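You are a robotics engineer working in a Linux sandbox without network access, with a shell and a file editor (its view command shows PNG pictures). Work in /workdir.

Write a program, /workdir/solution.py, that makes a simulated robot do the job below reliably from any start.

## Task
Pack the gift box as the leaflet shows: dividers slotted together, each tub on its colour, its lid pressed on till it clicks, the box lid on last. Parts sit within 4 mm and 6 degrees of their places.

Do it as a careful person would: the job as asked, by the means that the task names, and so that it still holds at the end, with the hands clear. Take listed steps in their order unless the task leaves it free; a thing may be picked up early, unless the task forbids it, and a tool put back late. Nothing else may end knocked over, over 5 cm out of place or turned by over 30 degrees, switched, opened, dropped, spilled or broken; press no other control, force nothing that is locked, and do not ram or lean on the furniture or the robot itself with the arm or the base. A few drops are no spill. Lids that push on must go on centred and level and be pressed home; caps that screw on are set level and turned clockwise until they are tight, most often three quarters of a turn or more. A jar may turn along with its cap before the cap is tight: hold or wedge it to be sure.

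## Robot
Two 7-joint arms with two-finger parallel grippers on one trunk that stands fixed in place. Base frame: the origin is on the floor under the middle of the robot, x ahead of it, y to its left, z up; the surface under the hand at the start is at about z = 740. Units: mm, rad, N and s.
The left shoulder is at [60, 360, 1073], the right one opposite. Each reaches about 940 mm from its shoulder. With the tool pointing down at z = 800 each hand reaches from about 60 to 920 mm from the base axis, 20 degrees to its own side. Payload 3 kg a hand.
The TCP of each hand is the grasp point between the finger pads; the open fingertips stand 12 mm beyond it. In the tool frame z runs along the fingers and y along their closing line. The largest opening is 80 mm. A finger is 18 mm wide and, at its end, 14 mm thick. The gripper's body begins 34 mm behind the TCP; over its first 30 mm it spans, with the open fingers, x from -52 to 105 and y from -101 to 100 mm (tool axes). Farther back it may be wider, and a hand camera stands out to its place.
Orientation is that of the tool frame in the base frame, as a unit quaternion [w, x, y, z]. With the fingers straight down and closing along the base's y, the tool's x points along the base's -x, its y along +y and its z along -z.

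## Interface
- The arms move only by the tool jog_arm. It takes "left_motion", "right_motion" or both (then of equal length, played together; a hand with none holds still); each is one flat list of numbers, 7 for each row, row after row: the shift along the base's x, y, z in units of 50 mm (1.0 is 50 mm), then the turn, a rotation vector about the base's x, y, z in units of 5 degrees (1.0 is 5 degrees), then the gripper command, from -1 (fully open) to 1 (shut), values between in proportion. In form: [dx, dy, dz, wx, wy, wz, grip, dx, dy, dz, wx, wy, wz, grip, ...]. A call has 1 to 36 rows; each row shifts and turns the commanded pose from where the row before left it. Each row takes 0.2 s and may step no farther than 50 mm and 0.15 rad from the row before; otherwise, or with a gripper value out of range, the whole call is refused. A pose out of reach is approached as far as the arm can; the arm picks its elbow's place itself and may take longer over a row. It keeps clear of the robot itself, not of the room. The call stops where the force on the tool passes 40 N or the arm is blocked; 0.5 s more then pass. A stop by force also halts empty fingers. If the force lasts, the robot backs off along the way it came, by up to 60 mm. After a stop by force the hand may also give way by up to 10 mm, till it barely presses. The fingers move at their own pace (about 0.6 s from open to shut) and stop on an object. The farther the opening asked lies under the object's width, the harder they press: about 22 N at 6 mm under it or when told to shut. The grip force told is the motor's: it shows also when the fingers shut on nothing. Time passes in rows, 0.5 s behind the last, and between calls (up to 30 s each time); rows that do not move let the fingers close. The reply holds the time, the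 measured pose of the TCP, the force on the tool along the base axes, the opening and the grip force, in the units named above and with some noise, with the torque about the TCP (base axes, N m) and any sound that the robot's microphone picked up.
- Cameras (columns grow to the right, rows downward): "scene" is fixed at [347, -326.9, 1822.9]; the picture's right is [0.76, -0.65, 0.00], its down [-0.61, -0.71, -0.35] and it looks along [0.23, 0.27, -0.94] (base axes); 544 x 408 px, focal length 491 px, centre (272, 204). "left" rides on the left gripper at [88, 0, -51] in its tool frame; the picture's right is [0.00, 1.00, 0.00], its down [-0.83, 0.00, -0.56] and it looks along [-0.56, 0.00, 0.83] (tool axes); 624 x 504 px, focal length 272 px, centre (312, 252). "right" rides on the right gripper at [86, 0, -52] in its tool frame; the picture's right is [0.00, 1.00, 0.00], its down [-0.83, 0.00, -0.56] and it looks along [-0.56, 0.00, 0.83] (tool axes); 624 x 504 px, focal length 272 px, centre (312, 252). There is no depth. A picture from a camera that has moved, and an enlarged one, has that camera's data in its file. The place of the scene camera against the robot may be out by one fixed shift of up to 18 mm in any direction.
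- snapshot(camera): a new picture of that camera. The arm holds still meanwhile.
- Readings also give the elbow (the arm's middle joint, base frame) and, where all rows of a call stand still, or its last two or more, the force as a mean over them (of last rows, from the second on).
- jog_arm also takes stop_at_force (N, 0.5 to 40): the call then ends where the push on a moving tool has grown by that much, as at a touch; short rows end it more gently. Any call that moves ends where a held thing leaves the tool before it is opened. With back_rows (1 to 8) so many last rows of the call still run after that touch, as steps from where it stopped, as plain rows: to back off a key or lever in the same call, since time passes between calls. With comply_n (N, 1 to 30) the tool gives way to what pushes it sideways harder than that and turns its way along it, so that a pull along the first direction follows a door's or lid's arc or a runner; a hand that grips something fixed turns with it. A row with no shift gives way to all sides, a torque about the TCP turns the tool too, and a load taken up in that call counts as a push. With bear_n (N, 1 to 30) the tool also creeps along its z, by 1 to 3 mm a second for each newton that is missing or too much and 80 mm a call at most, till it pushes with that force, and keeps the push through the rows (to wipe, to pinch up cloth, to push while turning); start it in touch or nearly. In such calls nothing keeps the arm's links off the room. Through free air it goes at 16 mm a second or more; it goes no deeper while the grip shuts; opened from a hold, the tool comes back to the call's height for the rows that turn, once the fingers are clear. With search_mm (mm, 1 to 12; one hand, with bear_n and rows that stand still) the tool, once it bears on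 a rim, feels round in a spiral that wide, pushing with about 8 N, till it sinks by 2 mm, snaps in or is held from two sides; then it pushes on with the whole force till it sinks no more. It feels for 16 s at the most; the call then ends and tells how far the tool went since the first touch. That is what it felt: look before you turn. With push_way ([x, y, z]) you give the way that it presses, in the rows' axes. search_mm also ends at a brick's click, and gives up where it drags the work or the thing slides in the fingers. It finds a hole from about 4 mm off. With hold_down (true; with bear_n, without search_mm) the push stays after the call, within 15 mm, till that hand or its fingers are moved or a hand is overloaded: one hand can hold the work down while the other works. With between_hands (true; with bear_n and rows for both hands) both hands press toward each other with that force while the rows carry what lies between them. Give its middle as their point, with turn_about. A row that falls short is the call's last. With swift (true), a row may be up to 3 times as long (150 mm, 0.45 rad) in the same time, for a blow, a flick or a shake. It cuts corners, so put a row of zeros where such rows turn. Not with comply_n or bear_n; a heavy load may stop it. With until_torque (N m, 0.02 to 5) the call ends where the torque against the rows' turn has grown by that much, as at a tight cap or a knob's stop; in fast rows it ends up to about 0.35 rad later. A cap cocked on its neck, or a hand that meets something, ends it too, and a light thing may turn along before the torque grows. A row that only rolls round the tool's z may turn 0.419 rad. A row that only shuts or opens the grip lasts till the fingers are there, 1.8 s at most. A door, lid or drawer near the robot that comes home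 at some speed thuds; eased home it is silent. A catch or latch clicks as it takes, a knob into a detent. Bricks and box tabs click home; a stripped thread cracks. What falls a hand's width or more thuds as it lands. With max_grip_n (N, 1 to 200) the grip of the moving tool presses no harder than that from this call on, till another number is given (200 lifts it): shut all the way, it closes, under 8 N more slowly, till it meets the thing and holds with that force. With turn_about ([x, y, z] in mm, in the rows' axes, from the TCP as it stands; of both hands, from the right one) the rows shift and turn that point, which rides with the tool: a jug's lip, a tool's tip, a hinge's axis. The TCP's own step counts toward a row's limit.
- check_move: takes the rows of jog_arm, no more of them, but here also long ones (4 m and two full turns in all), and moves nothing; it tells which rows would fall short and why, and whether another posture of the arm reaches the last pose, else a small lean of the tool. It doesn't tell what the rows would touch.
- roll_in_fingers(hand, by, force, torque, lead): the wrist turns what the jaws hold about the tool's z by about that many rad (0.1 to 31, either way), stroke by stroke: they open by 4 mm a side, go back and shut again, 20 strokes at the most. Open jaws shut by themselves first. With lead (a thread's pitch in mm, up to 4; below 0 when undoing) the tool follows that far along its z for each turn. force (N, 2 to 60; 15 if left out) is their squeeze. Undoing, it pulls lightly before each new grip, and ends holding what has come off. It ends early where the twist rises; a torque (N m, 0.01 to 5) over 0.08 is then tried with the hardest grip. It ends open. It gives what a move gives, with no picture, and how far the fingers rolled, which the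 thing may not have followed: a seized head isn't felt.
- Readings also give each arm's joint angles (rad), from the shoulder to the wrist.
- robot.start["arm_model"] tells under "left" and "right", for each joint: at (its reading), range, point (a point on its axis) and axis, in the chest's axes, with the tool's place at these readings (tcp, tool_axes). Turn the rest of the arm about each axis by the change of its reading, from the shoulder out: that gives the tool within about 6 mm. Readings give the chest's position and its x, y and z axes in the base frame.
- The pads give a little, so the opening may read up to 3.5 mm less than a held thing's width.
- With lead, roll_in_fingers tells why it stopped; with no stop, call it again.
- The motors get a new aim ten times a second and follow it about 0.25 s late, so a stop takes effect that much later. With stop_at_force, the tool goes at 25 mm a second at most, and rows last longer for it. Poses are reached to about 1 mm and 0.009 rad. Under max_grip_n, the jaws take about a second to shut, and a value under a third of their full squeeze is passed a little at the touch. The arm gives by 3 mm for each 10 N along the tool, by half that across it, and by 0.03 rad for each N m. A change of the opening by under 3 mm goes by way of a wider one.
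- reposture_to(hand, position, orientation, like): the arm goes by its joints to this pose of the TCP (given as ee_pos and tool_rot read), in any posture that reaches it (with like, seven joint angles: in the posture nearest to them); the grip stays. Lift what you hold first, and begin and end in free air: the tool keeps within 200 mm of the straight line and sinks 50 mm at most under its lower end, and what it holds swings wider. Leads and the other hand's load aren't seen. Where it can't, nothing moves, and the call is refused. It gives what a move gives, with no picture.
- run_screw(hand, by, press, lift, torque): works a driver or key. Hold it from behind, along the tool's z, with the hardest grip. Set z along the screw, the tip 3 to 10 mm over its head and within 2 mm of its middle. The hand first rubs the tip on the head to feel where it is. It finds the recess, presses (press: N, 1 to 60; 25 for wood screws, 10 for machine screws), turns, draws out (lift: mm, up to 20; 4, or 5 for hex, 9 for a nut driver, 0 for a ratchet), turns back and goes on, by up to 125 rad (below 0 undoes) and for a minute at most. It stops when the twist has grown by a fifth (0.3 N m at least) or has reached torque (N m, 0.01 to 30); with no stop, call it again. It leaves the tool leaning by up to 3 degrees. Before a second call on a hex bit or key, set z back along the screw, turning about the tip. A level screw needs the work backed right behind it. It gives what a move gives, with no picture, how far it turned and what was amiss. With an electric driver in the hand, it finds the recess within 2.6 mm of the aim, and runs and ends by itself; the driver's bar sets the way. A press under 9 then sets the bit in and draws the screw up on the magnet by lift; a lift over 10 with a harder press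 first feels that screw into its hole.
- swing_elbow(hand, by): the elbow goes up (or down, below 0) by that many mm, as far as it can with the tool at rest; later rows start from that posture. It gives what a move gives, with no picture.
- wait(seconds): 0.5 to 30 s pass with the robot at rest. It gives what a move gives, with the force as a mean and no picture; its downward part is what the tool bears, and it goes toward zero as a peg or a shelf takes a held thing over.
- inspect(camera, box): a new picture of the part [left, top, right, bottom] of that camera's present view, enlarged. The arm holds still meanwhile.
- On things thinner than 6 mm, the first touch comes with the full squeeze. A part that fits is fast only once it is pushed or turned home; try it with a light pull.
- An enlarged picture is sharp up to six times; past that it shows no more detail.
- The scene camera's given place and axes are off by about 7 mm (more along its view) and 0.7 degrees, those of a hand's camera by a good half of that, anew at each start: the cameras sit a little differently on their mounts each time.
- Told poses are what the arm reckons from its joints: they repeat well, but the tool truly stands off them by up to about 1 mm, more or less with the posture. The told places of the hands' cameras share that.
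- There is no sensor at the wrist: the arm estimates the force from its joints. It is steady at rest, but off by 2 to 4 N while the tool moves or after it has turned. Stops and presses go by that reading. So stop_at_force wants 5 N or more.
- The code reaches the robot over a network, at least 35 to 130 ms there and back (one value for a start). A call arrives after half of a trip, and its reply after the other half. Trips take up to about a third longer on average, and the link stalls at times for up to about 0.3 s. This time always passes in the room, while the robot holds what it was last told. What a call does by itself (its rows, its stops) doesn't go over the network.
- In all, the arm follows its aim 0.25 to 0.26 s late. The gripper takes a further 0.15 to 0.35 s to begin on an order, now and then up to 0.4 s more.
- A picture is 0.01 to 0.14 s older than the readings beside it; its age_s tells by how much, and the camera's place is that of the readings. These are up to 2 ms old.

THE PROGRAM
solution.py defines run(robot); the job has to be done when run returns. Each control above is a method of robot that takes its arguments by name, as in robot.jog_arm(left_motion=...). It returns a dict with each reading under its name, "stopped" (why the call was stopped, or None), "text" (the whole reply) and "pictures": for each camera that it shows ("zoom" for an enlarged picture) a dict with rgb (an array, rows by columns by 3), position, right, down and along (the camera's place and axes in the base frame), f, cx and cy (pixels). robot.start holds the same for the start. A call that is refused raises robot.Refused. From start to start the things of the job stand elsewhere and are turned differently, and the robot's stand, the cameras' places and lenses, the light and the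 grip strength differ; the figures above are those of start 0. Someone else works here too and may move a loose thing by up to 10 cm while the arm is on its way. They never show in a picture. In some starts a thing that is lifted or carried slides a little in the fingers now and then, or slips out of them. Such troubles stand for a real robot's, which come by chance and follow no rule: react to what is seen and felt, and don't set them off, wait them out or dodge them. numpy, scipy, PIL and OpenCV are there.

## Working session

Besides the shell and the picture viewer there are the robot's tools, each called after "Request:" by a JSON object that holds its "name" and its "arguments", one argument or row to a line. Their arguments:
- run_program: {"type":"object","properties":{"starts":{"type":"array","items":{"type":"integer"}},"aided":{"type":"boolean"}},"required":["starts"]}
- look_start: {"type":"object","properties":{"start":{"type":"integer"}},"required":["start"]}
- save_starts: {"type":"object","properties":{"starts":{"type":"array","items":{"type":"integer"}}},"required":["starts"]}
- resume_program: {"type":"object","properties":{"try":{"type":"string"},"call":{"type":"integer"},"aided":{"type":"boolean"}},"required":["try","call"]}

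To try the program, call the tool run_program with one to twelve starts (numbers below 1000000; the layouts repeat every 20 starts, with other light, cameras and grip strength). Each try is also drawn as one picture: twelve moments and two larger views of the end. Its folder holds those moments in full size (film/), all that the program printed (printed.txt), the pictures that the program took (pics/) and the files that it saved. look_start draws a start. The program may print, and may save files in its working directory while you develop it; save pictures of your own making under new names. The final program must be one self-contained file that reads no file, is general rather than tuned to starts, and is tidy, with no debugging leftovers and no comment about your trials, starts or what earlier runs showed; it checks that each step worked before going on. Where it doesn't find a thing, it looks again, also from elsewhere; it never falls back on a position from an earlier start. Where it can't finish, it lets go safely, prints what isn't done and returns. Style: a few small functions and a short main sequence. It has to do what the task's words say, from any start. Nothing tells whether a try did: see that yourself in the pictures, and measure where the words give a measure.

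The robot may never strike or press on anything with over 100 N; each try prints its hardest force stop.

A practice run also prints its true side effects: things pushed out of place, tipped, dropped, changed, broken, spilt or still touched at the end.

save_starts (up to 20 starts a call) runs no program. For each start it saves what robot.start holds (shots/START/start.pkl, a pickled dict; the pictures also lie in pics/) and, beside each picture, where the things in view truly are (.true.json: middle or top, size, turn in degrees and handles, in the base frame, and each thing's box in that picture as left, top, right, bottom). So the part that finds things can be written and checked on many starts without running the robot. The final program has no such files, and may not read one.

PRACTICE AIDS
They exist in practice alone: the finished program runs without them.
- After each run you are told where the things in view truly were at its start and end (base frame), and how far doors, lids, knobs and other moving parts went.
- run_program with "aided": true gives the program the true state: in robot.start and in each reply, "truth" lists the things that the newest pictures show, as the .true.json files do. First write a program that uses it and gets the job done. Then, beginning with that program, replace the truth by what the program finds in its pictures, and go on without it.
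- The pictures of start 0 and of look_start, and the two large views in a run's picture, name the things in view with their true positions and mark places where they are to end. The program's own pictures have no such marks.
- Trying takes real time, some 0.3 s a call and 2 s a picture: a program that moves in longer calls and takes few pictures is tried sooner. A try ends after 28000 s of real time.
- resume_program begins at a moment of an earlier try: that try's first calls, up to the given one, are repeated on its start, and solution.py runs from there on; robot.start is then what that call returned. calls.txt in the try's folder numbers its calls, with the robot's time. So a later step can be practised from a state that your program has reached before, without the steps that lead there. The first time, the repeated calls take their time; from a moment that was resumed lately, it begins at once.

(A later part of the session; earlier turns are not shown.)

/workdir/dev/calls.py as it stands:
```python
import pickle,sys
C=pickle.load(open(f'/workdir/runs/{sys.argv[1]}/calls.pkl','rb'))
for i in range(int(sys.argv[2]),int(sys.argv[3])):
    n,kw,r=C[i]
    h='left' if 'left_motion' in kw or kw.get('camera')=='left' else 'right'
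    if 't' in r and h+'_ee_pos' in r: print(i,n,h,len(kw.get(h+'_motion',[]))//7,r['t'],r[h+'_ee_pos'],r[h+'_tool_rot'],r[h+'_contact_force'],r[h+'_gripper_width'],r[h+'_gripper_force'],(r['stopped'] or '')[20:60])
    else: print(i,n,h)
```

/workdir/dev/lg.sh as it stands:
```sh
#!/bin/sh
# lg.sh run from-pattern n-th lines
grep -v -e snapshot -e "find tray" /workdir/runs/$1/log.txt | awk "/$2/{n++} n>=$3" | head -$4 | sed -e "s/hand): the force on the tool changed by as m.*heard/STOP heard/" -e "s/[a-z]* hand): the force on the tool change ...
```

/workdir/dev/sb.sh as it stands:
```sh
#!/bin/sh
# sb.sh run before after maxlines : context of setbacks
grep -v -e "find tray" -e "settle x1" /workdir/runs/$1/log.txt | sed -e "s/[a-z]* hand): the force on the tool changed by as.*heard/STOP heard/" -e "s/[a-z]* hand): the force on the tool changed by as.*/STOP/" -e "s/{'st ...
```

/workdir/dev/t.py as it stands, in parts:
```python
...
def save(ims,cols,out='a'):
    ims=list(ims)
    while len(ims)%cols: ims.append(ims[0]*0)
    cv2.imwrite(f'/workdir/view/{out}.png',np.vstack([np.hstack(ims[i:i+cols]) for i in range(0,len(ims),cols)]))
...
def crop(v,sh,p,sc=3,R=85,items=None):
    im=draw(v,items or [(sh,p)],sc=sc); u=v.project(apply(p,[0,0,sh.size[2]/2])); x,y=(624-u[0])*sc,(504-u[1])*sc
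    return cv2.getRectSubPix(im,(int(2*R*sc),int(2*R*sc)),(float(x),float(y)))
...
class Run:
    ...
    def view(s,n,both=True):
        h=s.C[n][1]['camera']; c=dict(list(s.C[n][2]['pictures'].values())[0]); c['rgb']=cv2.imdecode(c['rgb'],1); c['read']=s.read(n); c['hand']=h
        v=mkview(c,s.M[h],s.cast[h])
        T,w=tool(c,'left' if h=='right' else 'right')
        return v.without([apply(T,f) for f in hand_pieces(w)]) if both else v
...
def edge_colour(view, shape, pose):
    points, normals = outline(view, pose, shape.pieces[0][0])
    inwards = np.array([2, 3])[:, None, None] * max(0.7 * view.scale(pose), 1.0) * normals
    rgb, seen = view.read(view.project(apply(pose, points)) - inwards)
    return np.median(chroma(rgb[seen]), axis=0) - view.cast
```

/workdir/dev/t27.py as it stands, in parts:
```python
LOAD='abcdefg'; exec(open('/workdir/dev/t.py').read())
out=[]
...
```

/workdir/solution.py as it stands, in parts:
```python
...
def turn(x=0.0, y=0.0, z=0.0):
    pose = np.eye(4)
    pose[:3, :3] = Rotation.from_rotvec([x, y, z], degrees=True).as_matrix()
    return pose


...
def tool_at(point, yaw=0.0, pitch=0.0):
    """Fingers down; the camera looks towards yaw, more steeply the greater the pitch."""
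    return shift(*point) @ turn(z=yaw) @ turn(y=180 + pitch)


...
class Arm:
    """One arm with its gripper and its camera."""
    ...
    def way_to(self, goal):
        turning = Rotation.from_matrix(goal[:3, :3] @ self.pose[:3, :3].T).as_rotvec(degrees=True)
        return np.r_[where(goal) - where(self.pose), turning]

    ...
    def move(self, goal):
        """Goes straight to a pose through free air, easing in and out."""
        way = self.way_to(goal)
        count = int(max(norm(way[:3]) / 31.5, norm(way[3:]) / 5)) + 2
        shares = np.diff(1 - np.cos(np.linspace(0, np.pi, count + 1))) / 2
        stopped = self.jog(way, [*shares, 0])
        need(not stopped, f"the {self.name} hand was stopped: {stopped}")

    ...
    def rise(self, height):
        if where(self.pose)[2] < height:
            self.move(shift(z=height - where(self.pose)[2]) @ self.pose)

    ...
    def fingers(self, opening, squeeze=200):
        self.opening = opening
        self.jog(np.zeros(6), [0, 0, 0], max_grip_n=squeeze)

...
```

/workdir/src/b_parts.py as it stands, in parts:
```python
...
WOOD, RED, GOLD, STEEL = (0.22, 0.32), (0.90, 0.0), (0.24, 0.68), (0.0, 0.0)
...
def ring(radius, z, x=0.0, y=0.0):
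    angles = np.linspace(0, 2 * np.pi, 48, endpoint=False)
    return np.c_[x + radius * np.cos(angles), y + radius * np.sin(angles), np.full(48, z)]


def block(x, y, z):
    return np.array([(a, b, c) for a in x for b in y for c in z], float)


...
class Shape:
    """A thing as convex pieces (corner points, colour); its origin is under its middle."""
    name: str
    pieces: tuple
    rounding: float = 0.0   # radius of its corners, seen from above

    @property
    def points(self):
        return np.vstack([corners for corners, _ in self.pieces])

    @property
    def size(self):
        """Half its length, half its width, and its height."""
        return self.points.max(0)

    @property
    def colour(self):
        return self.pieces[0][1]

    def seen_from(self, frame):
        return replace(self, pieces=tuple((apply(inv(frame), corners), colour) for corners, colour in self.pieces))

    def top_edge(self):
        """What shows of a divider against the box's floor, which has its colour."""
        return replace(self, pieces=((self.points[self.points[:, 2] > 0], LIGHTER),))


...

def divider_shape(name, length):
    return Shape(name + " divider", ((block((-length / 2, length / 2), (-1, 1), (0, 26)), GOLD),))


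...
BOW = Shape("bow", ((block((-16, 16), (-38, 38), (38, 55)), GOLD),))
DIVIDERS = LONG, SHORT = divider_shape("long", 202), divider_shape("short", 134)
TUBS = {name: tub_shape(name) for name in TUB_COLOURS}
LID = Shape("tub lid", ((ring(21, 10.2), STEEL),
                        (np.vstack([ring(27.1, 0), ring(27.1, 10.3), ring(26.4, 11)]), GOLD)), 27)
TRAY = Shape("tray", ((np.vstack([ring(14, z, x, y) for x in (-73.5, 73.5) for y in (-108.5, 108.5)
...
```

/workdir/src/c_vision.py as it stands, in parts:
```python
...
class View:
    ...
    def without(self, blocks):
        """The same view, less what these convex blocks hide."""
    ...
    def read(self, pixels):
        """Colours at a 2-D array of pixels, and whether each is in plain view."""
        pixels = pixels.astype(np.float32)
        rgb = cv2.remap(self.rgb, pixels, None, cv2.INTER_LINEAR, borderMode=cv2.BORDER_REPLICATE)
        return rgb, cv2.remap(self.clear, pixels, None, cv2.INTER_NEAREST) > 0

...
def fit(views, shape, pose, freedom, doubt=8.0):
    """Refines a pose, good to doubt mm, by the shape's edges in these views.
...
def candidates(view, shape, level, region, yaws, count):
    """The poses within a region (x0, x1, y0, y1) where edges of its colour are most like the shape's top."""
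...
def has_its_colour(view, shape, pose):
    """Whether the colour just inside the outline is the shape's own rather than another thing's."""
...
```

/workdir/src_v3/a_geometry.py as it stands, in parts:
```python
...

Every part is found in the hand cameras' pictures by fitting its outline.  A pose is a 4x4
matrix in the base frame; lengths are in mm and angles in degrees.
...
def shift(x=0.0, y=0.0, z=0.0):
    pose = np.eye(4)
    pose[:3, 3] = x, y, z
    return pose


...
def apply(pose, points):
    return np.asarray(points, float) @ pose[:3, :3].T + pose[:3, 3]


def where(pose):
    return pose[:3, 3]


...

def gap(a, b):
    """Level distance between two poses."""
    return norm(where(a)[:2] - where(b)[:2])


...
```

```bash
cd /workdir; sh dev/sb.sh 021_start37 7 3 44; ls runs/021_start37 runs/021_start37/film
```

```text
 find cashew tub [467. 218. 0.]
 find raisin tub [423. 53. 0.]
 #114 S'left'}
 fit sight walnut tub m=0.62 at [475.5 304.2 743.9] h=-45.0 tilt=0.0 moved [0.5 -1.2 -0.1] 0.0s
 pick walnut tub [475.5 304.2 743.9] yaw -45 lean 0.0
 #116 t=229.4 left [475.7, 303.8, 783.6] F [-0.5, -0.7, -0.8] w 69.9 f8} 
 #119 t=235.7 left [520.7, 11.7, 841.9] F [0.2, -2.5, -0.9] w 0.0 jog_arm eft hand): the held thing left the tool; the comma
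!! SETBACK the left hand was stopped: stopped in row 11 (left hand): the held thing left the tool; the commanded pose is now the measured one
 #121 t=240.4 left [600.9, 369.3, 1000.0] F [-0.8, -1.7, -0.3] w 0.0 reposture_to 
 #123 S'left'}
 fit fitted box m=0.62 at [565.1 -14.1 739.8] h=4.4 tilt=0.0 moved [-0.3 -0.2 -0. ] 0.0s
--
 find date tub [509. 414. 0.]
 find cashew tub [467. 217. -0.]
 find raisin tub [423. 53. -0.]
 #127 S'left'}
 fit sight almond tub m=0.79 at [563.5 195.3 743.9] h=-45.0 tilt=0.0 moved [-0.5 0.2 -0.1] 0.0s
 pick almond tub [563.5 195.3 743.9] yaw -45 lean 0.0
 #129 t=255.9 left [564.0, 195.4, 801.9] F [1.6, 0.0, 2.4] w 69.9 f8} STOP
!! SETBACK the fingers met something beside the almond tub
 #133 S'left'}
 fit fitted box m=0.64 at [564.9 -14. 739.8] h=4.4 tilt=0.0 moved [-0.2 0.2 -0. ] 0.0s
 #135 S'left'}
--
 find date tub [510. 414. -0.]
 find cashew tub [469. 219. 0.]
 find raisin tub [423. 52. -0.]
 #137 S'left'}
 fit sight almond tub m=0.82 at [563.5 195.4 743.9] h=-45.0 tilt=0.0 moved [-0.8 -0.6 -0.1] 0.0s
 pick almond tub [563.5 195.4 743.9] yaw -45 lean 0.0
 #139 t=273.7 left [563.5, 195.1, 801.8] F [-0.5, 0.4, 0.3] w 69.9 f8} STOP
!! SETBACK the fingers met something beside the almond tub
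 #143 t=282.0 left [455.4, 155.5, 1059.8] F [-1.3, -1.6, -0.3] w 80.0 reposture_to 
 #144 S'left'}
 fit fitted box m=0.64 at [564.9 -14.1 739.7] h=4.4 tilt=0.0 moved [0. -0.1 -0. ] 0.0s
--
 find date tub [509. 414. 0.]
 find cashew tub [467. 218. -0.] [503. 397. -0.]
 find raisin tub [423. 52. 0.]
 #148 S'left'}
 fit sight almond tub m=0.83 at [563.7 195. 743.9] h=-45.0 tilt=0.0 moved [-0.5 -0.3 -0.1] 0.1s
 pick almond tub [563.7 195. 743.9] yaw -45 lean 0.0
 #150 t=293.5 left [564.0, 195.1, 802.1] F [0.3, 0.5, 0.7] w 69.9 f8} STOP
!! SETBACK the fingers met something beside the almond tub
runs/021_start37:
calls.pkl
calls.txt
film
film.png
fits.pkl
log.txt
pics
printed.txt
solution.py

runs/021_start37/film:
00_0s.png
01_20s.png
02_48s.png
03_72s.png
04_95s.png
05_114s.png
06_140s.png
07_168s.png
08_201s.png
09_253s.png
10_306s.png
11_342s.png
```

```bash
cd /workdir; sh dev/sb.sh 021_start28 7 2 30; cat > dev/pic.py <<'EOF'
import pickle,sys,cv2,numpy as np
# pic.py RUN:n RUN:n ... -> view/a.png
ims=[];cache={}
for a in sys.argv[1:]:
    r,n=a.split(':'); n=int(n)
    if r not in cache: cache[r]=pickle.load(open(f'/workdir/runs/{r}/calls.pkl','rb'))
    C=cache[r]
    while C[n][0]!='snapshot': n+=1
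    im=cv2.imdecode(list(C[n][2]['pictures'].values())[0]['rgb'],1)[::-1,::-1,::-1]
    im=np.ascontiguousarray((255*(im/255)**.75).astype(np.uint8)); cv2.putText(im,f'{r} {n}',(5,495),0,.5,(0,255,0)); ims.append(im)
cols=min(len(ims),2 if len(ims)==4 else 3)
while len(ims)%cols: ims.append(ims[0]*0)
cv2.imwrite('/workdir/view/a.png',np.vstack([np.hstack(ims[i:i+cols]) for i in range(0,len(ims),cols)]))
EOF
```

```text
 find raisin tub [491. 17. -0.]
 find cashew tub [501. 283. -0.]
 find almond tub [548. 168. 0.]
 #132 S'left'}
 fit sight almond tub m=0.75 at [546.7 169.4 743.9] h=-45.0 tilt=0.0 moved [-1.6 0.5 -0.1] 0.1s
 pick almond tub [546.7 169.4 743.9] yaw -45 lean 0.0
 #134 t=266.9 left [547.4, 169.1, 797.6] F [-0.6, 0.7, 1.9] w 70.0 f8} STOP
!! SETBACK the fingers met something beside the almond tub
 #138 t=274.9 left [521.3, 142.4, 1059.1] F [2.2, 0.8, -1.5] w 80.0 reposture_to 
 #139 S'left'}
--
 #316 S'right'}
 fit fitted box m=0.71 at [630.6 -28.8 740.1] h=1.1 tilt=0.0 moved [-0.3 0.3 0. ] 0.0s
 fit confirm tub lid m=0.90 at [662.7 40.2 779.4] h=46.1 tilt=1.1 moved [-0.2 0.8 0.7] 0.0s
== close_tub raisin call 316
 #318 S'right'}
 find tub lid [603. -197. 0.]
 find box lid [792. -333. 19.]
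!! NUDGE [602.3 -198.2 744. ]
 #320 S'right'}
 fit sight tub lid m=0.85 at [602.8 -197.3 744.2] h=-0.0 tilt=0.0 moved [0.5 0.9 0.2] 0.1s
--
 #349 S'right'}
 find box lid [792. -333. 19.]
 #351 S'right'}
 fit sight box lid m=0.77 at [792.3 -333.3 740.3] h=18.9 tilt=0.0 moved [0.6 -0.4 0.3] 0.0s
 pick box lid [792.3 -333.3 740.3] yaw 19 lean 0.0
 #353 t=652.7 right [792.2, -333.4, 792.6] F [0.1, -0.9, -0.5] w 40.0 f8} 
 #356 t=658.8 right [638.8, -43.3, 876.4] F [0.9, -1.2, 0.4] w 0.0 jog_arm ight hand): the held thing left the tool; the comm
!! SETBACK the right hand was stopped: stopped in row 12 (right hand): the held thing left the tool; the commanded pose is now the measured one
```

```bash
cd /workdir; python dev/pic.py 021_start37:124 021_start37:127 021_start28:360 021_start28:132
```

```text
(no output)
```

View /workdir/view/a.png

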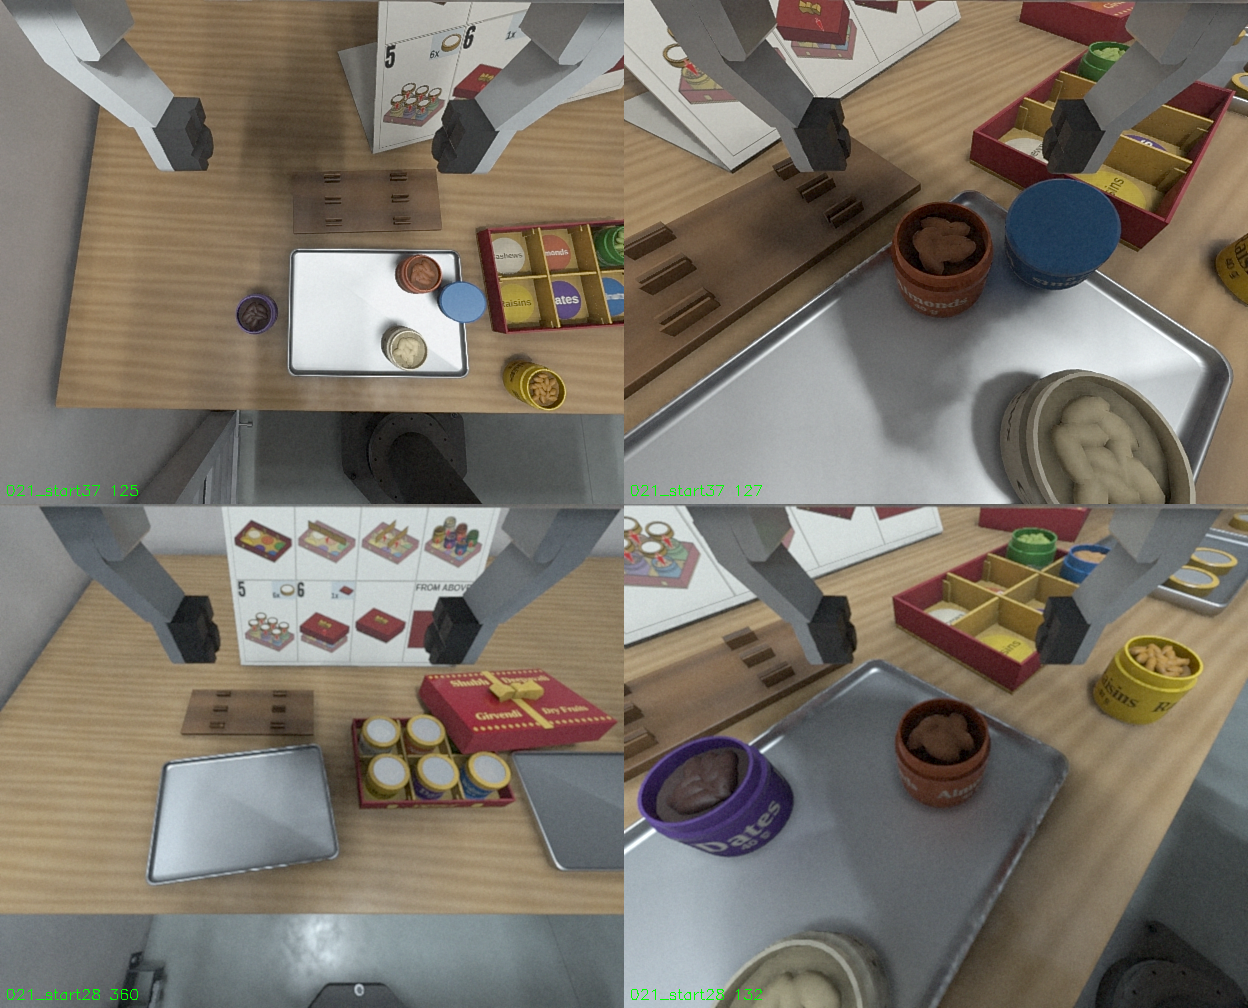

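```bash
cd /workdir; sh dev/sb.sh 021_start36 27 14 42; sh dev/sb.sh 021_start38 3 0 10
```

```text
 fit confirm cashew tub m=0.71 at [661. -1.1 744.7] h=-45.2 tilt=1.3 moved [-1.4 -0.4 1.3] 0.0s
== pack_tub call 182
 #184 S'left'}
!! SETBACK no raisin tub is to be seen
 #187 S'left'}
 fit fitted box m=0.58 at [629.6 -71.5 739.5] h=-0.1 tilt=0.0 moved [1.6 -1.7 0. ] 0.2s
 #189 S'left'}
!! SETBACK no raisin tub is to be seen
```

```bash
cd /workdir; grep -n -e "^==" -e SETBACK runs/021_start36/log.txt | head -8; sh dev/lg.sh 021_start36 "== pack_divider" 1 62 | grep -v -e "settle x" -e "find " | cut -c1-130
```

```text
1:== get_ready call 0
33:== pack_divider long divider  call 20
48:== confirm call 38
53:== pack_divider short divider  call 42
79:== confirm call 75
84:== pack_divider short divider  call 79
146:== confirm call 161
151:== pack_tub call 165
== pack_divider long divider call 20
 fit sight long divider m=0.90 at [657.9 207.2 748. ] h=-86.3 tilt=1.2 moved [1.1 2.5 0. ] 0.0s
 pick long divider [658.2 207.2 748. ] yaw -86 lean 0.0
 #26 t=58.1 left [654.3, 276.2, 770.8] F [0.9, -1.0, 0.2] w 19.8 f8} 
 fit as_held long divider m=0.65 at [492. -89.1 841. ] h=-84.5 tilt=0.6 moved [-1.4 0.2 -1.4] 0.1s
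 fit fitted box m=0.78 at [511.2 -88.3 739.8] h=5.3 tilt=0.0 moved [-0.1 0.1 -0.2] 0.0s
 #34 t=74.0 left [505.1, -20.0, 766.6] F [0.7, 0.9, 3.5] w 2.1 f7} 
== confirm call 38
 fit fitted box m=0.70 at [511.5 -88.8 739.9] h=5.4 tilt=0.0 moved [ 0.2 -0.5 0. ] 0.0s
 fit confirm long divider m=0.73 at [511.7 -88.9 742.9] h=-84.7 tilt=0.2 moved [ 0.1 0.2 -1. ] 0.0s
== pack_divider short divider call 42
 fit sight short divider m=0.84 at [591.2 203.5 748.6] h=-87.0 tilt=1.0 moved [-0.4 -0.6 0. ] 0.0s
 pick short divider [591.4 203.6 748.6] yaw -87 lean 0.0
 #49 t=100.6 left [589.8, 238.8, 772.3] F [-0.9, 0.6, 1.8] w 20.5 f8} 
 fit as_held short divider m=0.70 at [ 515.5 -143. 841.4] h=5.5 tilt=1.1 moved [-1.4 0.4 -0.2] 0.0s
 fit fitted box m=0.60 at [511.3 -88.6 739.8] h=5.4 tilt=0.0 moved [-0.2 0.2 -0.1] 0.0s
 #57 t=118.1 left [478.9, -127.0, 788.1] F [-0.5, 0.5, -0.3] w 2.1 f7} STOP
 fit as_held short divider m=0.69 at [ 516.6 -141.8 841.7] h=5.6 tilt=0.5 moved [-0. -0.1 -0.1] 0.0s
 fit fitted box m=0.60 at [512.6 -88.8 739.7] h=5.8 tilt=0.0 moved [ 1.3 -0.4 -0.1] 0.4s
 #64 t=126.6 left [481.6, -127.8, 788.0] F [0.5, 0.7, -0.9] w 2.1 f7} STOP
 fit as_held short divider m=0.69 at [ 519.2 -142.2 843.9] h=6.2 tilt=2.9 moved [1.2 0.2 2.1] 0.0s
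 fit fitted box m=0.68 at [512.8 -89.1 739.7] h=6.0 tilt=0.0 moved [ 0.2 -0.3 0. ] 0.0s
 #71 t=136.5 left [482.0, -127.3, 768.9] F [-0.2, 0.0, -0.3] w 2.1 f7} STOP
== confirm call 75
 fit fitted box m=0.60 at [514.1 -89.5 739.8] h=6.0 tilt=0.0 moved [ 1.2 -0.5 0.1] 0.4s
 fit confirm short divider m=0.81 at [ 517.5 -122.7 744.3] h=6.1 tilt=0.3 moved [-0.1 0.8 0.5] 0.0s
== pack_divider short divider call 79
 fit sight short divider m=0.88 at [625.3 205.5 748.3] h=-86.9 tilt=1.3 moved [-0.5 -1.1 0. ] 0.0s
 pick short divider [625.6 205.5 748.3] yaw -87 lean 0.0
 #86 t=164.4 left [623.2, 241.1, 770.7] F [-0.1, 0.4, -0.3] w 20.0 f8} 
 fit as_held short divider m=0.85 at [511.2 -75.3 842.2] h=6.0 tilt=1.3 moved [-1. 0.3 0.5] 0.0s
 fit fitted box m=0.59 at [514.2 -89.5 739.8] h=6.0 tilt=0.0 moved [ 0.1 -0. -0. ] 0.3s
 #94 t=182.2 left [475.6, -60.2, 786.1] F [0.5, -0.8, 0.5] w 2.1 f7} STOP
 fit as_held short divider m=0.80 at [513.5 -75.3 843.3] h=6.3 tilt=1.3 moved [0.5 0.2 1.5] 0.1s
 fit fitted box m=0.55 at [515.2 -89.7 739.8] h=5.9 tilt=0.0 moved [ 1. -0.3 -0. ] 0.4s
 #101 t=191.9 left [476.0, -59.2, 772.5] F [0.2, -1.8, 1.9] w 2.1 f7} STOP
 fit as_held short divider m=0.79 at [515.4 -75.1 848.5] h=6.0 tilt=9.4 moved [2. 0.2 6.5] 0.0s
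 fit fitted box m=0.54 at [515.1 -89.1 739.7] h=5.8 tilt=0.0 moved [-0. 0.6 -0. ] 0.3s
 #108 t=201.6 left [477.4, -59.5, 772.1] F [-0.5, 0.1, 1.2] w 2.3 f7} STOP
 fit as_held short divider m=0.78 at [515.8 -74.7 848.6] h=6.0 tilt=8.7 moved [ 1.9 -0. 7.3] 0.0s
 fit fitted box m=0.60 at [515.8 -89.2 739.9] h=5.7 tilt=0.0 moved [ 0.7 -0.1 0.1] 0.3s
 #115 t=211.0 left [479.1, -59.5, 772.5] F [1.1, -0.6, 1.8] w 2.3 f7} STOP
 fit as_held short divider m=0.62 at [516.4 -74.6 847.1] h=5.8 tilt=8.7 moved [ 2.1 -0. 5.8] 0.1s
 fit fitted box m=0.64 at [515.9 -89.1 739.8] h=5.8 tilt=0.0 moved [ 0.1 0. -0.1] 0.0s
 #122 t=220.6 left [479.2, -59.0, 766.8] F [1.2, 1.2, 1.0] w 2.3 f7} STOP
 #126 t=236.1 left [623.7, 239.0, 776.4] F [1.1, -0.8, -0.1] w 2.3 f7} 
```

```bash
cd /workdir; cat > dev/divstat.py <<'EOF'
import re,glob,sys
for f in sorted(sum((glob.glob(f'/workdir/runs/{a}*/log.txt') for a in sys.argv[1:]),[])):
    out=[]
    for sec in open(f).read().split('== ')[1:]:
        if sec.startswith('pack_divider'):
            zs=[round(float(z)-767) for z in re.findall(r"\[\S+ \S+ (\S+)\] F .*'stop_at_force': 7",sec)]
            mv=re.findall(r'fit as_held .* moved \[\s*(\S+)',sec); er=re.findall(r'fit as_held .* err \[\s*(\S+)\s+(\S+)',sec); eb=re.findall(r'fit fitted .* err \[\s*(\S+)\s+(\S+)',sec)
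            k=1 if 'long' in sec[:20] else 0
            out.append(f"{zs} mv{mv[0] if mv else ''}"+(f" e{float(er[0][k])-float(eb[0][k]):.1f}" if er and eb else ''))
    print(f.split('/')[-2][4:],' | '.join(out))
EOF
python dev/divstat.py 017 021; python dev/pic.py 021_start36:53 021_start36:55
```

```text
start10 [0] mv1. e-2.2 | [0] mv1.1 e0.4 | [1] mv1.2 e0.2
start12 [0] mv0.5 e-0.4 | [1] mv-0. e-0.6 | [1] mv0.2 e-0.4
start16 [0] mv-1.4 e0.5 | [0] mv1.4 e0.6 | [77, 0] mv-13.9 e2.5
start18 [25, 0] mv1.4 e-2.3 | [1] mv0.9 e0.7 | [1] mv1.3 e0.5
start20 [-1] mv-0.6 e-0.7 | [0] mv1.6 e0.7 | [2] mv0.4 e1.2
start21 [0] mv-0.8 e1.8 | [0] mv1. e-0.2 | [0] mv-0.2 e-0.3
start22 [0] mv-5. e-255.3 | [13, 13, 13, 13, 13, 15, 4, 18, 13, 13, 14, 13, 15, 5, 20, 13, 14, 14, 14, 15, 5, 14, 14, 14, 14, 14, 20, 6, 13, 13, 13, 13, 13, 14, 4] mv1.7 e1.2
start23 [1] mv-1.6 e-281.9 | [11, 11, 10, 6, 1] mv-0.1 e-0.3 | [24, 24, 25, 24, 24, 13, 4, 25, 26, 25, 23, 23, 10, 6, 24, 23, 24, 25, 24, 12, 4, 27, 27, 27, 27, 27, 15, 5, 26, 26, 26, 26, 26, 14, 4, 25, 25, 25, 25, 25, 14, 4] mv-1.3 e1.0
start24 [0] mv-0.4 e0.3 | [0] mv0.2 e0.4 | [3] mv-1.4 e-1.8
start25 [-1] mv-0.1 e-0.1 | [1] mv-0.3 e-0.9 | [5] mv-4.3 e-2.1
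start26 [-1] mv-1.1 e0.5 | [0] mv-0.7 e-0.4 | [1] mv0.1 e0.0
start27 [-1] mv-0.2 e-1.4 | [1] mv2.3 e2.2 | [20, 7, 1] mv-2.9 e-2.9
start28 [1] mv1.8 | [1] mv-0.2 | [2] mv-0.2
start29 [31, 5] mv-2. | [0] mv-0. | [0] mv1.3
start30 [-1] mv0.8 | [-1] mv1.8 | [1] mv1.3
start31 [-1] mv0.3 | [0] mv1. | [1] mv1.7
start32 [0] mv-1. | [0] mv1.1 | [0] mv1.
start33 [-1] mv0.6 | [0] mv-0.3 | [0] mv0.5
start34 [0] mv-0.2 | [0] mv0.8 | [1] mv-0.2
start35 [0] mv0.3 | [0] mv2.5 | [2] mv1.9
start36 [0] mv-1.4 | [21, 21, 2] mv-1.4 | [19, 6, 5, 6, 0, 9, 4, 6, 0] mv-1.
start37 [0] mv-0.4 | [1] mv-0.4 | [5] mv-1.1
start38 [-1] mv-0.4 | [0] mv0.2 | [2] mv1.5
start39 [0] mv-0.3 | [1] mv-0.4 | [2] mv0.6
```

View /workdir/view/a.png

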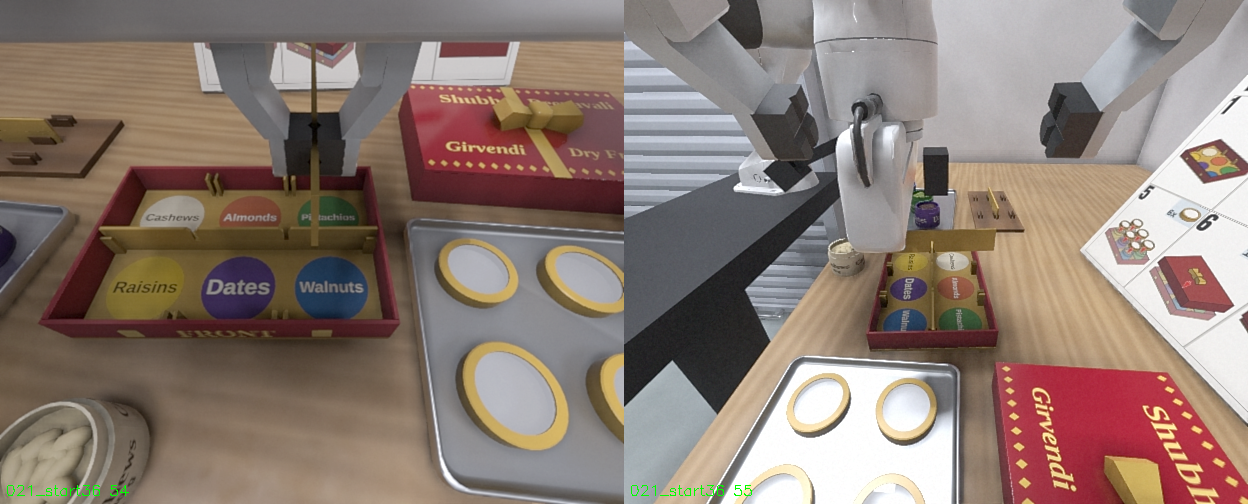

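```bash
cd /workdir; cat > dev/t28.py <<'EOF'
LOAD='abcdefg'; exec(open('/workdir/dev/t.py').read())
R=Run('021_start38'); ims=[]
for n in (184,189):
    v=R.view(n).without([apply(shift(628,-70,740), block((-71, 71), (-105, 105), (0, 52)))]); sh=TUBS['raisin']
    c=candidates(v,sh,742,(328,1008,-320,630),(0,),6)
    for p in c[:4]:
        q,m=fit([v],sh,p,[8,8,1,0,0,0]); print(n,where(p),where(q),round(m,2),has_its_colour(v,sh,q),edge_colour(v,sh,q)) if gap(q,shift(514,110))<30 else print('other')
    ims.append(crop(v,sh,shift(514,110,744),sc=3,R=60))
save(ims,2)
EOF
python dev/t28.py
```

```text
184 [514. 108. 742.] [514.91 107.72 741.55] 0.7 False [0.12 0.37]
other
184 [512. 120. 742.] [514.65 118.19 742.  ] 0.29 False [0.06 0.18]
other
189 [516. 110. 742.] [514.01 106.62 741.72] 0.56 False [0.12 0.34]
189 [506. 102. 742.] [503.2  103.1  741.97] 0.28 False [0.05 0.17]
189 [524. 122. 742.] [523.82 125.12 742.04] 0.34 False [0.03 0.04]
189 [508. 120. 742.] [508.5  117.79 741.99] 0.14 False [0.01 0.03]
```

View /workdir/view/a.png

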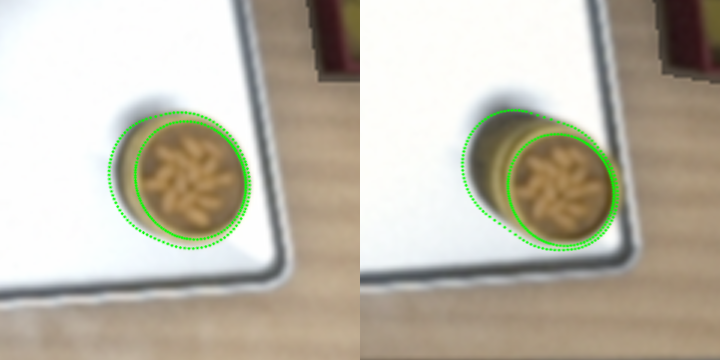

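```bash
cd /workdir; python dev/calls.py 017_start27 145 149; python - <<'EOF'
import pickle
C=pickle.load(open('/workdir/runs/017_start27/calls.pkl','rb'))
print([ (j['range']) for j in C[0][2]['arm_model']['left']['joints']] if 'joints' in C[0][2]['arm_model']['left'] else C[0][2]['arm_model']['left'])
print(C[148][2]['text'][:300]); print([round(x,3) for x in C[148][1]['left_motion'][2::7]])
EOF
cat src/[a-d]*.py > solution.py; cat >> solution.py <<'EOF'
np.set_printoptions(precision=1,suppress=True,linewidth=200)
def run(robot):
    a=Arm.__new__(Arm); a.robot,a.name,a.side,a.reply,a.opening,a.clicks=robot,'left',1,robot.start,70,0
    home=a.pose
    def tub(): return [(t['centre'],t['tilt']) for t in a.reply['truth'] if 'almond' in t['name']]
    a.fingers(0,12); print(a.width,a.reply['left_gripper_force'],tub())
    try: a.rise(where(home)[2]+62)
    except Setback as e: print(e)
    print(a.width,tub())
EOF
```

```text
145 jog_arm left 4 259.9 [549.9, 64.0, 801.3] [-0.002, 0.383, 0.924, -0.002] [0.8, -1.1, 0.7] 70.0 0.0 
146 jog_arm left 10 262.4 [549.7, 65.0, 779.5] [0.001, 0.383, 0.924, 0.003] [-2.1, 0.0, -0.2] 70.0 0.1 
147 jog_arm left 3 264.5 [549.6, 65.0, 779.7] [0.001, 0.383, 0.924, 0.003] [-1.5, 0.4, -0.7] 50.8 32.7 
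148 jog_arm left 4 266.5 [549.8, 64.8, 841.6] [0.002, 0.383, 0.924, 0.002] [0.5, 0.8, -0.6] 0.0 20.5 ft hand): the held thing left the tool; 
{'at': [0.24609, -0.14573, 0.09756, 2.41955, 0.02618, 0.87057, 0.33109], 'range': [[-2.86234, 2.86234], [-1.72788, 1.72788], [-2.86234, 2.86234], [0.10472, 3.03687], [-2.86234, 2.86234], [-0.57596, 3.12414], [-3.64774, 2.07694]], 'point': [[60.0, 360.0, 0.0], [60.0, 360.0, 0.0], [15.5, 371.2, 312.6], [92.3, 343.6, 324.6], [419.3, 229.8, 139.1], [419.3, 229.8, 139.1], [502.1, 201.2, 31.8]], 'axis': [[0.0, 0.0, -1.0], [0.2436, 0.9699, 0.0], [0.1409, -0.0354, -0.9894], [0.3359, 0.9418, 0.0141], [-0.7213, 0.2475, 0.6469], [0.3199, 0.9474, -0.0058], [0.005, 0.0044, 1.0]], 'slides': [False, False, False, False, False, False, False], 'tcp': [501.6, 200.7, -68.2], 'tool_axes': [[-1.0, -0.0054, 0.005], [-0.0054, 1.0, -0.0044], [-0.005, -0.0044, -1.0]]}
t: 266.5
left_ee_pos: [549.8, 64.8, 841.6]
left_tool_rot: [0.002, 0.383, 0.924, 0.002]
left_contact_force: [0.5, 0.8, -0.6]
left_torque: [-0.16, 0.23, -0.05]
left_gripper_width: 0.0
left_gripper_force: 20.5
left_joint angles: [0.342, 0.436, 0.195, 2.14, -0.161, 0.576, -0.131]
left_elbow: [249.0, 276
[0.309, 0.617, 0.309, 0.0]
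```

Request:
{"name": "resume_program", "arguments": {
  "try": "017_start27",
  "call": 146,
  "aided": true
}}

```text
start 27: the program ran to its end; ended at 267 s after 2 calls; force stops 0; side effects: none; picture: runs/022_start27/film.png
truly, at the start (base frame, mm): gift box middle [671.0, -32.0, 755.0], turned -90.0 degrees; long divider middle [821.0, 275.0, 761.0], turned -89.0 degrees; short divider middle [787.0, 275.0, 761.0], turned -89.0 degrees; short divider middle [753.0, 275.0, 761.0], turned -89.0 degrees; cashew tub middle [570.0, 302.0, 765.0], turned 79.0 degrees; almond tub middle [551.0, 64.0, 761.0], turned 8.0 degrees; pistachio tub middle [653.0, 326.0, 765.0], turned -50.0 degrees; raisin tub middle [573.0, 174.0, 765.0], turned -30.0 degrees; date tub middle [664.0, 185.0, 765.0], turned -147.0 degrees; walnut tub middle [664.0, 418.0, 761.0], turned -119.0 degrees; gift box lid middle [836.0, -343.0, 767.0], turned -102.0 degrees; tub lid middle [653.0, -214.0, 750.0], turned 90.0 degrees; tub lid middle [653.0, -290.0, 750.0], turned 90.0 degrees; tub lid middle [653.0, -366.0, 750.0], turned 90.0 degrees; tub lid middle [573.0, -214.0, 750.0], turned 90.0 degrees; tub lid middle [573.0, -290.0, 750.0], turned 90.0 degrees
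truly, at the end (base frame, mm): gift box middle [671.0, -32.0, 755.0], turned -90.0 degrees; long divider middle [671.0, -32.0, 757.0], turned -90.0 degrees; short divider middle [671.0, -66.0, 757.0], turned 0.0 degrees; short divider middle [672.0, 1.0, 757.0], turned 0.0 degrees; cashew tub middle [570.0, 302.0, 765.0], turned 79.0 degrees; almond tub middle [545.0, 56.0, 761.0], turned 7.0 degrees; pistachio tub middle [704.0, -102.0, 765.0], turned -50.0 degrees; raisin tub middle [573.0, 174.0, 765.0], turned -30.0 degrees; date tub middle [664.0, 185.0, 765.0], turned -147.0 degrees; walnut tub middle [637.0, -103.0, 765.0], turned -118.0 degrees; gift box lid middle [836.0, -343.0, 767.0], turned -102.0 degrees; tub lid middle [653.0, -214.0, 750.0], turned 90.0 degrees; tub lid middle [653.0, -290.0, 750.0], turned 90.0 degrees; tub lid middle [653.0, -366.0, 750.0], turned 90.0 degrees; tub lid middle [573.0, -214.0, 750.0], turned 90.0 degrees; tub lid middle [573.0, -290.0, 750.0], turned 90.0 degrees
51.5 9.2 [([550.0, 63.0, 761.0], 0)]
the left hand was stopped: stopped in row 4 (left hand): the held thing left the tool; the commanded pose is now the measured one
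36.3 [([545.0, 56.0, 761.0], 0)]
```

```bash
cd /workdir; cat src/[a-d]*.py > solution.py; cat >> solution.py <<'EOF'
np.set_printoptions(precision=1,suppress=True,linewidth=200)
def run(robot):
    L,R=Arm(robot,'left',1),Arm(robot,'right',-1)
    print(robot.start['arm_model']['right']['range'][-1])
    def go(a,g,label):
        try: a.move(g); a.move(g)
        except (Setback,robot.Refused) as e: print('   ',label,str(e)[:150])
        print('   ',label,a.name,a.way_to(g),np.array(a.reply[a.name+'_joint angles']),np.array(a.reply[a.name+'_elbow']).round(),np.array(a.reply[a.name+'_contact_force']))
    def trial(name,gl,gr,ol,orr):
        print(name); L.opening,R.opening=ol,orr
        L.move(tool_at((520,230,1000),-45,0)); R.move(tool_at((520,-230,1000),45,0))
        R.move(gr@shift(z=-90))
        go(L,gl,'A'); go(R,gr@shift(z=-30),'B-30'); go(R,gr,'B')
        robot.snapshot(camera='right'); robot.snapshot(camera='scene')
        try: R.move(gr@shift(z=-90)); L.move(gl@shift(z=-60))
        except Setback as e: print(e)
    c=np.array([480,0,930.])
    trial('V tub',tool_at(c,-90,-45),tool_at(c+26*np.array([0,-.707,.707]),90,-45),51,70)
    trial('opposed tub',tool_at(c,-90,-90),tool_at(c+[0,-36,0],90,-90),51,70)
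    trial('opposed lid',tool_at(c,-90,-90)@turn(z=45),tool_at(c+[0,-17,0],90,-90)@turn(z=45),53,61)
    trial('opposed lid b',tool_at(c,-90,-90)@turn(z=-45),tool_at(c+[0,-17,0],90,-90)@turn(z=-45),53,61)
    trial('divider',tool_at(c+[0,45,0],-90,0)@turn(x=45),tool_at(c+[0,-45,0],90,0)@turn(x=45),26,20)
EOF
```

```text
(no output)
```

Request:
{"name": "run_program", "arguments": {
  "starts": [0],
  "aided": true
}}

```text
start 0: the program ran to its end; ended at 141 s after 65 calls; force stops 0; side effects: none; picture: runs/023_start0/film.png
truly, at the start (base frame, mm): gift box middle [578.0, -20.0, 755.0], turned -90.0 degrees; long divider middle [714.0, 265.0, 761.0], turned -84.0 degrees; short divider middle [680.0, 262.0, 761.0], turned -84.0 degrees; short divider middle [646.0, 259.0, 761.0], turned -84.0 degrees; cashew tub middle [466.0, 260.0, 765.0], turned -85.0 degrees; almond tub middle [437.0, -82.0, 761.0], turned 24.0 degrees; pistachio tub middle [539.0, 343.0, 765.0], turned -45.0 degrees; raisin tub middle [541.0, 172.0, 765.0], turned -76.0 degrees; date tub middle [454.0, 338.0, 765.0], turned -99.0 degrees; walnut tub middle [433.0, 25.0, 761.0], turned 58.0 degrees; gift box lid middle [728.0, -320.0, 767.0], turned -100.0 degrees; tub lid middle [553.0, -203.0, 750.0], turned 68.0 degrees; tub lid middle [557.0, -289.0, 750.0], turned 95.0 degrees; tub lid middle [563.0, -365.0, 750.0], turned 95.0 degrees; tub lid middle [477.0, -295.0, 750.0], turned 95.0 degrees; tub lid middle [483.0, -371.0, 750.0], turned 95.0 degrees
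truly, at the end (base frame, mm): gift box middle [578.0, -20.0, 755.0], turned -90.0 degrees; long divider middle [714.0, 265.0, 761.0], turned -84.0 degrees; short divider middle [680.0, 262.0, 761.0], turned -84.0 degrees; short divider middle [646.0, 259.0, 761.0], turned -84.0 degrees; cashew tub middle [466.0, 260.0, 765.0], turned -85.0 degrees; almond tub middle [437.0, -82.0, 761.0], turned 24.0 degrees; pistachio tub middle [539.0, 343.0, 765.0], turned -45.0 degrees; raisin tub middle [541.0, 172.0, 765.0], turned -76.0 degrees; date tub middle [454.0, 338.0, 765.0], turned -99.0 degrees; walnut tub middle [433.0, 25.0, 761.0], turned 58.0 degrees; gift box lid middle [728.0, -320.0, 767.0], turned -100.0 degrees; tub lid middle [553.0, -203.0, 750.0], turned 68.0 degrees; tub lid middle [557.0, -289.0, 750.0], turned 95.0 degrees; tub lid middle [563.0, -365.0, 750.0], turned 95.0 degrees; tub lid middle [456.0, -209.0, 750.0], turned -99.0 degrees; tub lid middle [477.0, -295.0, 750.0], turned 95.0 degrees
[-3.64774, 2.07694]
V tub
    A left [ 0.1  0.2 -0.1 -0.   0.2 -0.2] [ 0.4  0.2  0.2  2.3  1.4  0.6 -2.2] [ 173.  290. 1371.] [-1.3  1.7 -0.2]
    B-30 right [-0.2  0.2  0.1 -0.1 -0.1  0.1] [ 0.5  0.   0.   2.4  1.3  0.7 -2.1] [ 137. -315. 1387.] [-2.1 -3.3 -4. ]
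    B right [ 0.1 -0.1  0.2 -0.1 -0.2  0.4] [ 0.5  0.1  0.1  2.4  1.4  0.6 -2.1] [ 155. -300. 1380.] [-2.6 -1.5 -3.2]
opposed tub
    A left [ 0.4  0.4  0.1 -0.1 -0.1  0. ] [ 0.3  0.4  0.1  2.4  1.9  1.4 -2.8] [ 243.  296. 1336.] [-1.2  1.1 -0.6]
    B-30 right [-0.2 -0.8 -0.1  0.  -0.   0.2] [ 0.3  0.3 -0.1  2.4  1.8  1.5 -2.8] [ 239. -313. 1342.] [-3.7  1.3 -1.5]
    B right [-0.7  0.  -0.4  0.  -0.   0.2] [ 0.3  0.4 -0.   2.4  1.9  1.5 -2.8] [ 240. -303. 1340.] [-3.2  0.7 -0.7]
opposed lid
    A left [-0.7 -0.2  0.1 -0.  -0.   0.2] [ 0.4  0.4 -0.1  2.4  1.9  1.4 -3.5] [ 239.  282. 1335.] [-0.7  1.3 -2. ]
    B-30 right [ 0.1 -0.1  0.  -0.2  0.2  0.4] [ 0.2  0.4  0.   2.4  1.8  1.5 -2. ] [ 242. -315. 1340.] [-2.5 -0.2 -1. ]
    B right [ 0.4  0.5 -0.3  0.1 -0.1 -0.1] [ 0.3  0.4  0.1  2.4  1.9  1.4 -2. ] [ 243. -304. 1338.] [-3.   1.1 -0.4]
opposed lid b
    A left [ 0.4  1.   0.5  0.   0.2 -0.1] [ 0.2  0.4  0.2  2.4  1.9  1.4 -2. ] [ 248.  307. 1334.] [ 0.3  1.4 -0.7]
    B-30 right [ 0.  -0.1  0.5 -0.1  0.  -0. ] [ 0.5  0.4 -0.2  2.4  1.9  1.6 -3.6] [ 234. -285. 1339.] [-3.   1.1 -2.9]
    B right [ 0.3  0.3 -0.4 -0.1  0.  -0. ] [ 0.5  0.4 -0.2  2.4  1.9  1.5 -3.5] [ 233. -276. 1337.] [-3.4  2.1 -0.8]
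divider
    A left [ 0.1  0.4 -0.4  0.1  0.2  0.1] [ 0.2  0.5  0.3  1.7  0.2  1.6 -1.1] [ 278.  283. 1304.] [-1.8  1.9  2.6]
    B-30 right [ 0.7 -0.5 -0.3  0.3 -0.2  0. ] [ 0.  -0.   0.7  2.5 -1.6  0.5  0.6] [ 117. -307. 1390.] [-1.4 -1.4 -1.2]
    B right [ 0.2 -1.  -0.2  0.1 -0.2 -0.1] [ 0.   0.1  0.7  2.5 -1.7  0.5  0.6] [ 157. -308. 1381.] [ 0.  -1.8 -2.3]
```

```bash
cd /workdir; git mv 2>/dev/null; mv src/g_job.py src/h_job.py; python - <<'EOF'
def sub(f,a,b):
    s=open('src/'+f).read(); assert s.count(a)==1,(f,a,s.count(a)); open('src/'+f,'w').write(s.replace(a,b))
# geometry
sub('a_geometry.py','''def gap(a, b):''','''def angle(a, b):
    """The turn between two poses."""
    return np.degrees(Rotation.from_matrix(a[:3, :3].T @ b[:3, :3]).magnitude())


def gap(a, b):''')
# parts
sub('b_parts.py','''    def seen_from(self, frame):''','''    @property
    def middle(self):
        return shift(z=self.size[2] / 2)

    @property
    def flip(self):
        return self.middle @ turn(x=180) @ inv(self.middle)

    def seen_from(self, frame):''')
sub('b_parts.py','''    rounding: float = 0.0   # radius of its corners, seen from above
''','''    rounding: float = 0.0   # radius of its corners, seen from above
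    slots: tuple = ()       # the middles of a divider's slots, as (x, z)
''')
sub('b_parts.py','''    def top_edge(self):''','''    def body(self):
        return replace(self, pieces=self.pieces[:1])

    def top_edge(self):''')
sub('b_parts.py','''def divider_shape(name, length):
    return Shape(name + " divider", ((block((-length / 2, length / 2), (-1, 1), (0, 26)), GOLD),))''',
'''def divider_shape(name, length, *slots):
    return Shape(name + " divider", ((block((-length / 2, length / 2), (-1, 1), (0, 26)), GOLD),), slots=slots)''')
sub('b_parts.py','''divider_shape("long", 202), divider_shape("short", 134)''','''divider_shape("long", 202, (-34, 20), (34, 20)), divider_shape("short", 134, (0, 6))''')
sub('b_parts.py','''LID = Shape("tub lid", ((ring(21, 10.2), STEEL),
                        (np.vstack([ring(27.1, 0), ring(27.1, 10.3), ring(26.4, 11)]), GOLD)), 27)''',
'''LID = Shape("tub lid", ((np.vstack([ring(27.1, 0), ring(27.1, 10.3), ring(26.4, 11)]), GOLD),
                        (ring(21, 10.2), STEEL)), 27)''')
EOF
grep -n "\.colour\b\|pieces\[0\]" src/*.py
```

```text
src/b_parts.py:40:        return self.pieces[0][1]
src/c_vision.py:181:    width = np.clip(0.5 * norm(np.subtract(shape.colour, WOOD)), 0.15, 0.3)
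src/c_vision.py:182:    likeness = np.exp(-np.sum((chroma(rgb) - view.cast - shape.colour) ** 2, 2) / width ** 2)
src/c_vision.py:199:    points, normals = outline(view, pose, shape.pieces[0][0])
src/c_vision.py:205:    known = np.array([shape.colour, WOOD, RED, STEEL, *TUB_COLOURS.values()])
```

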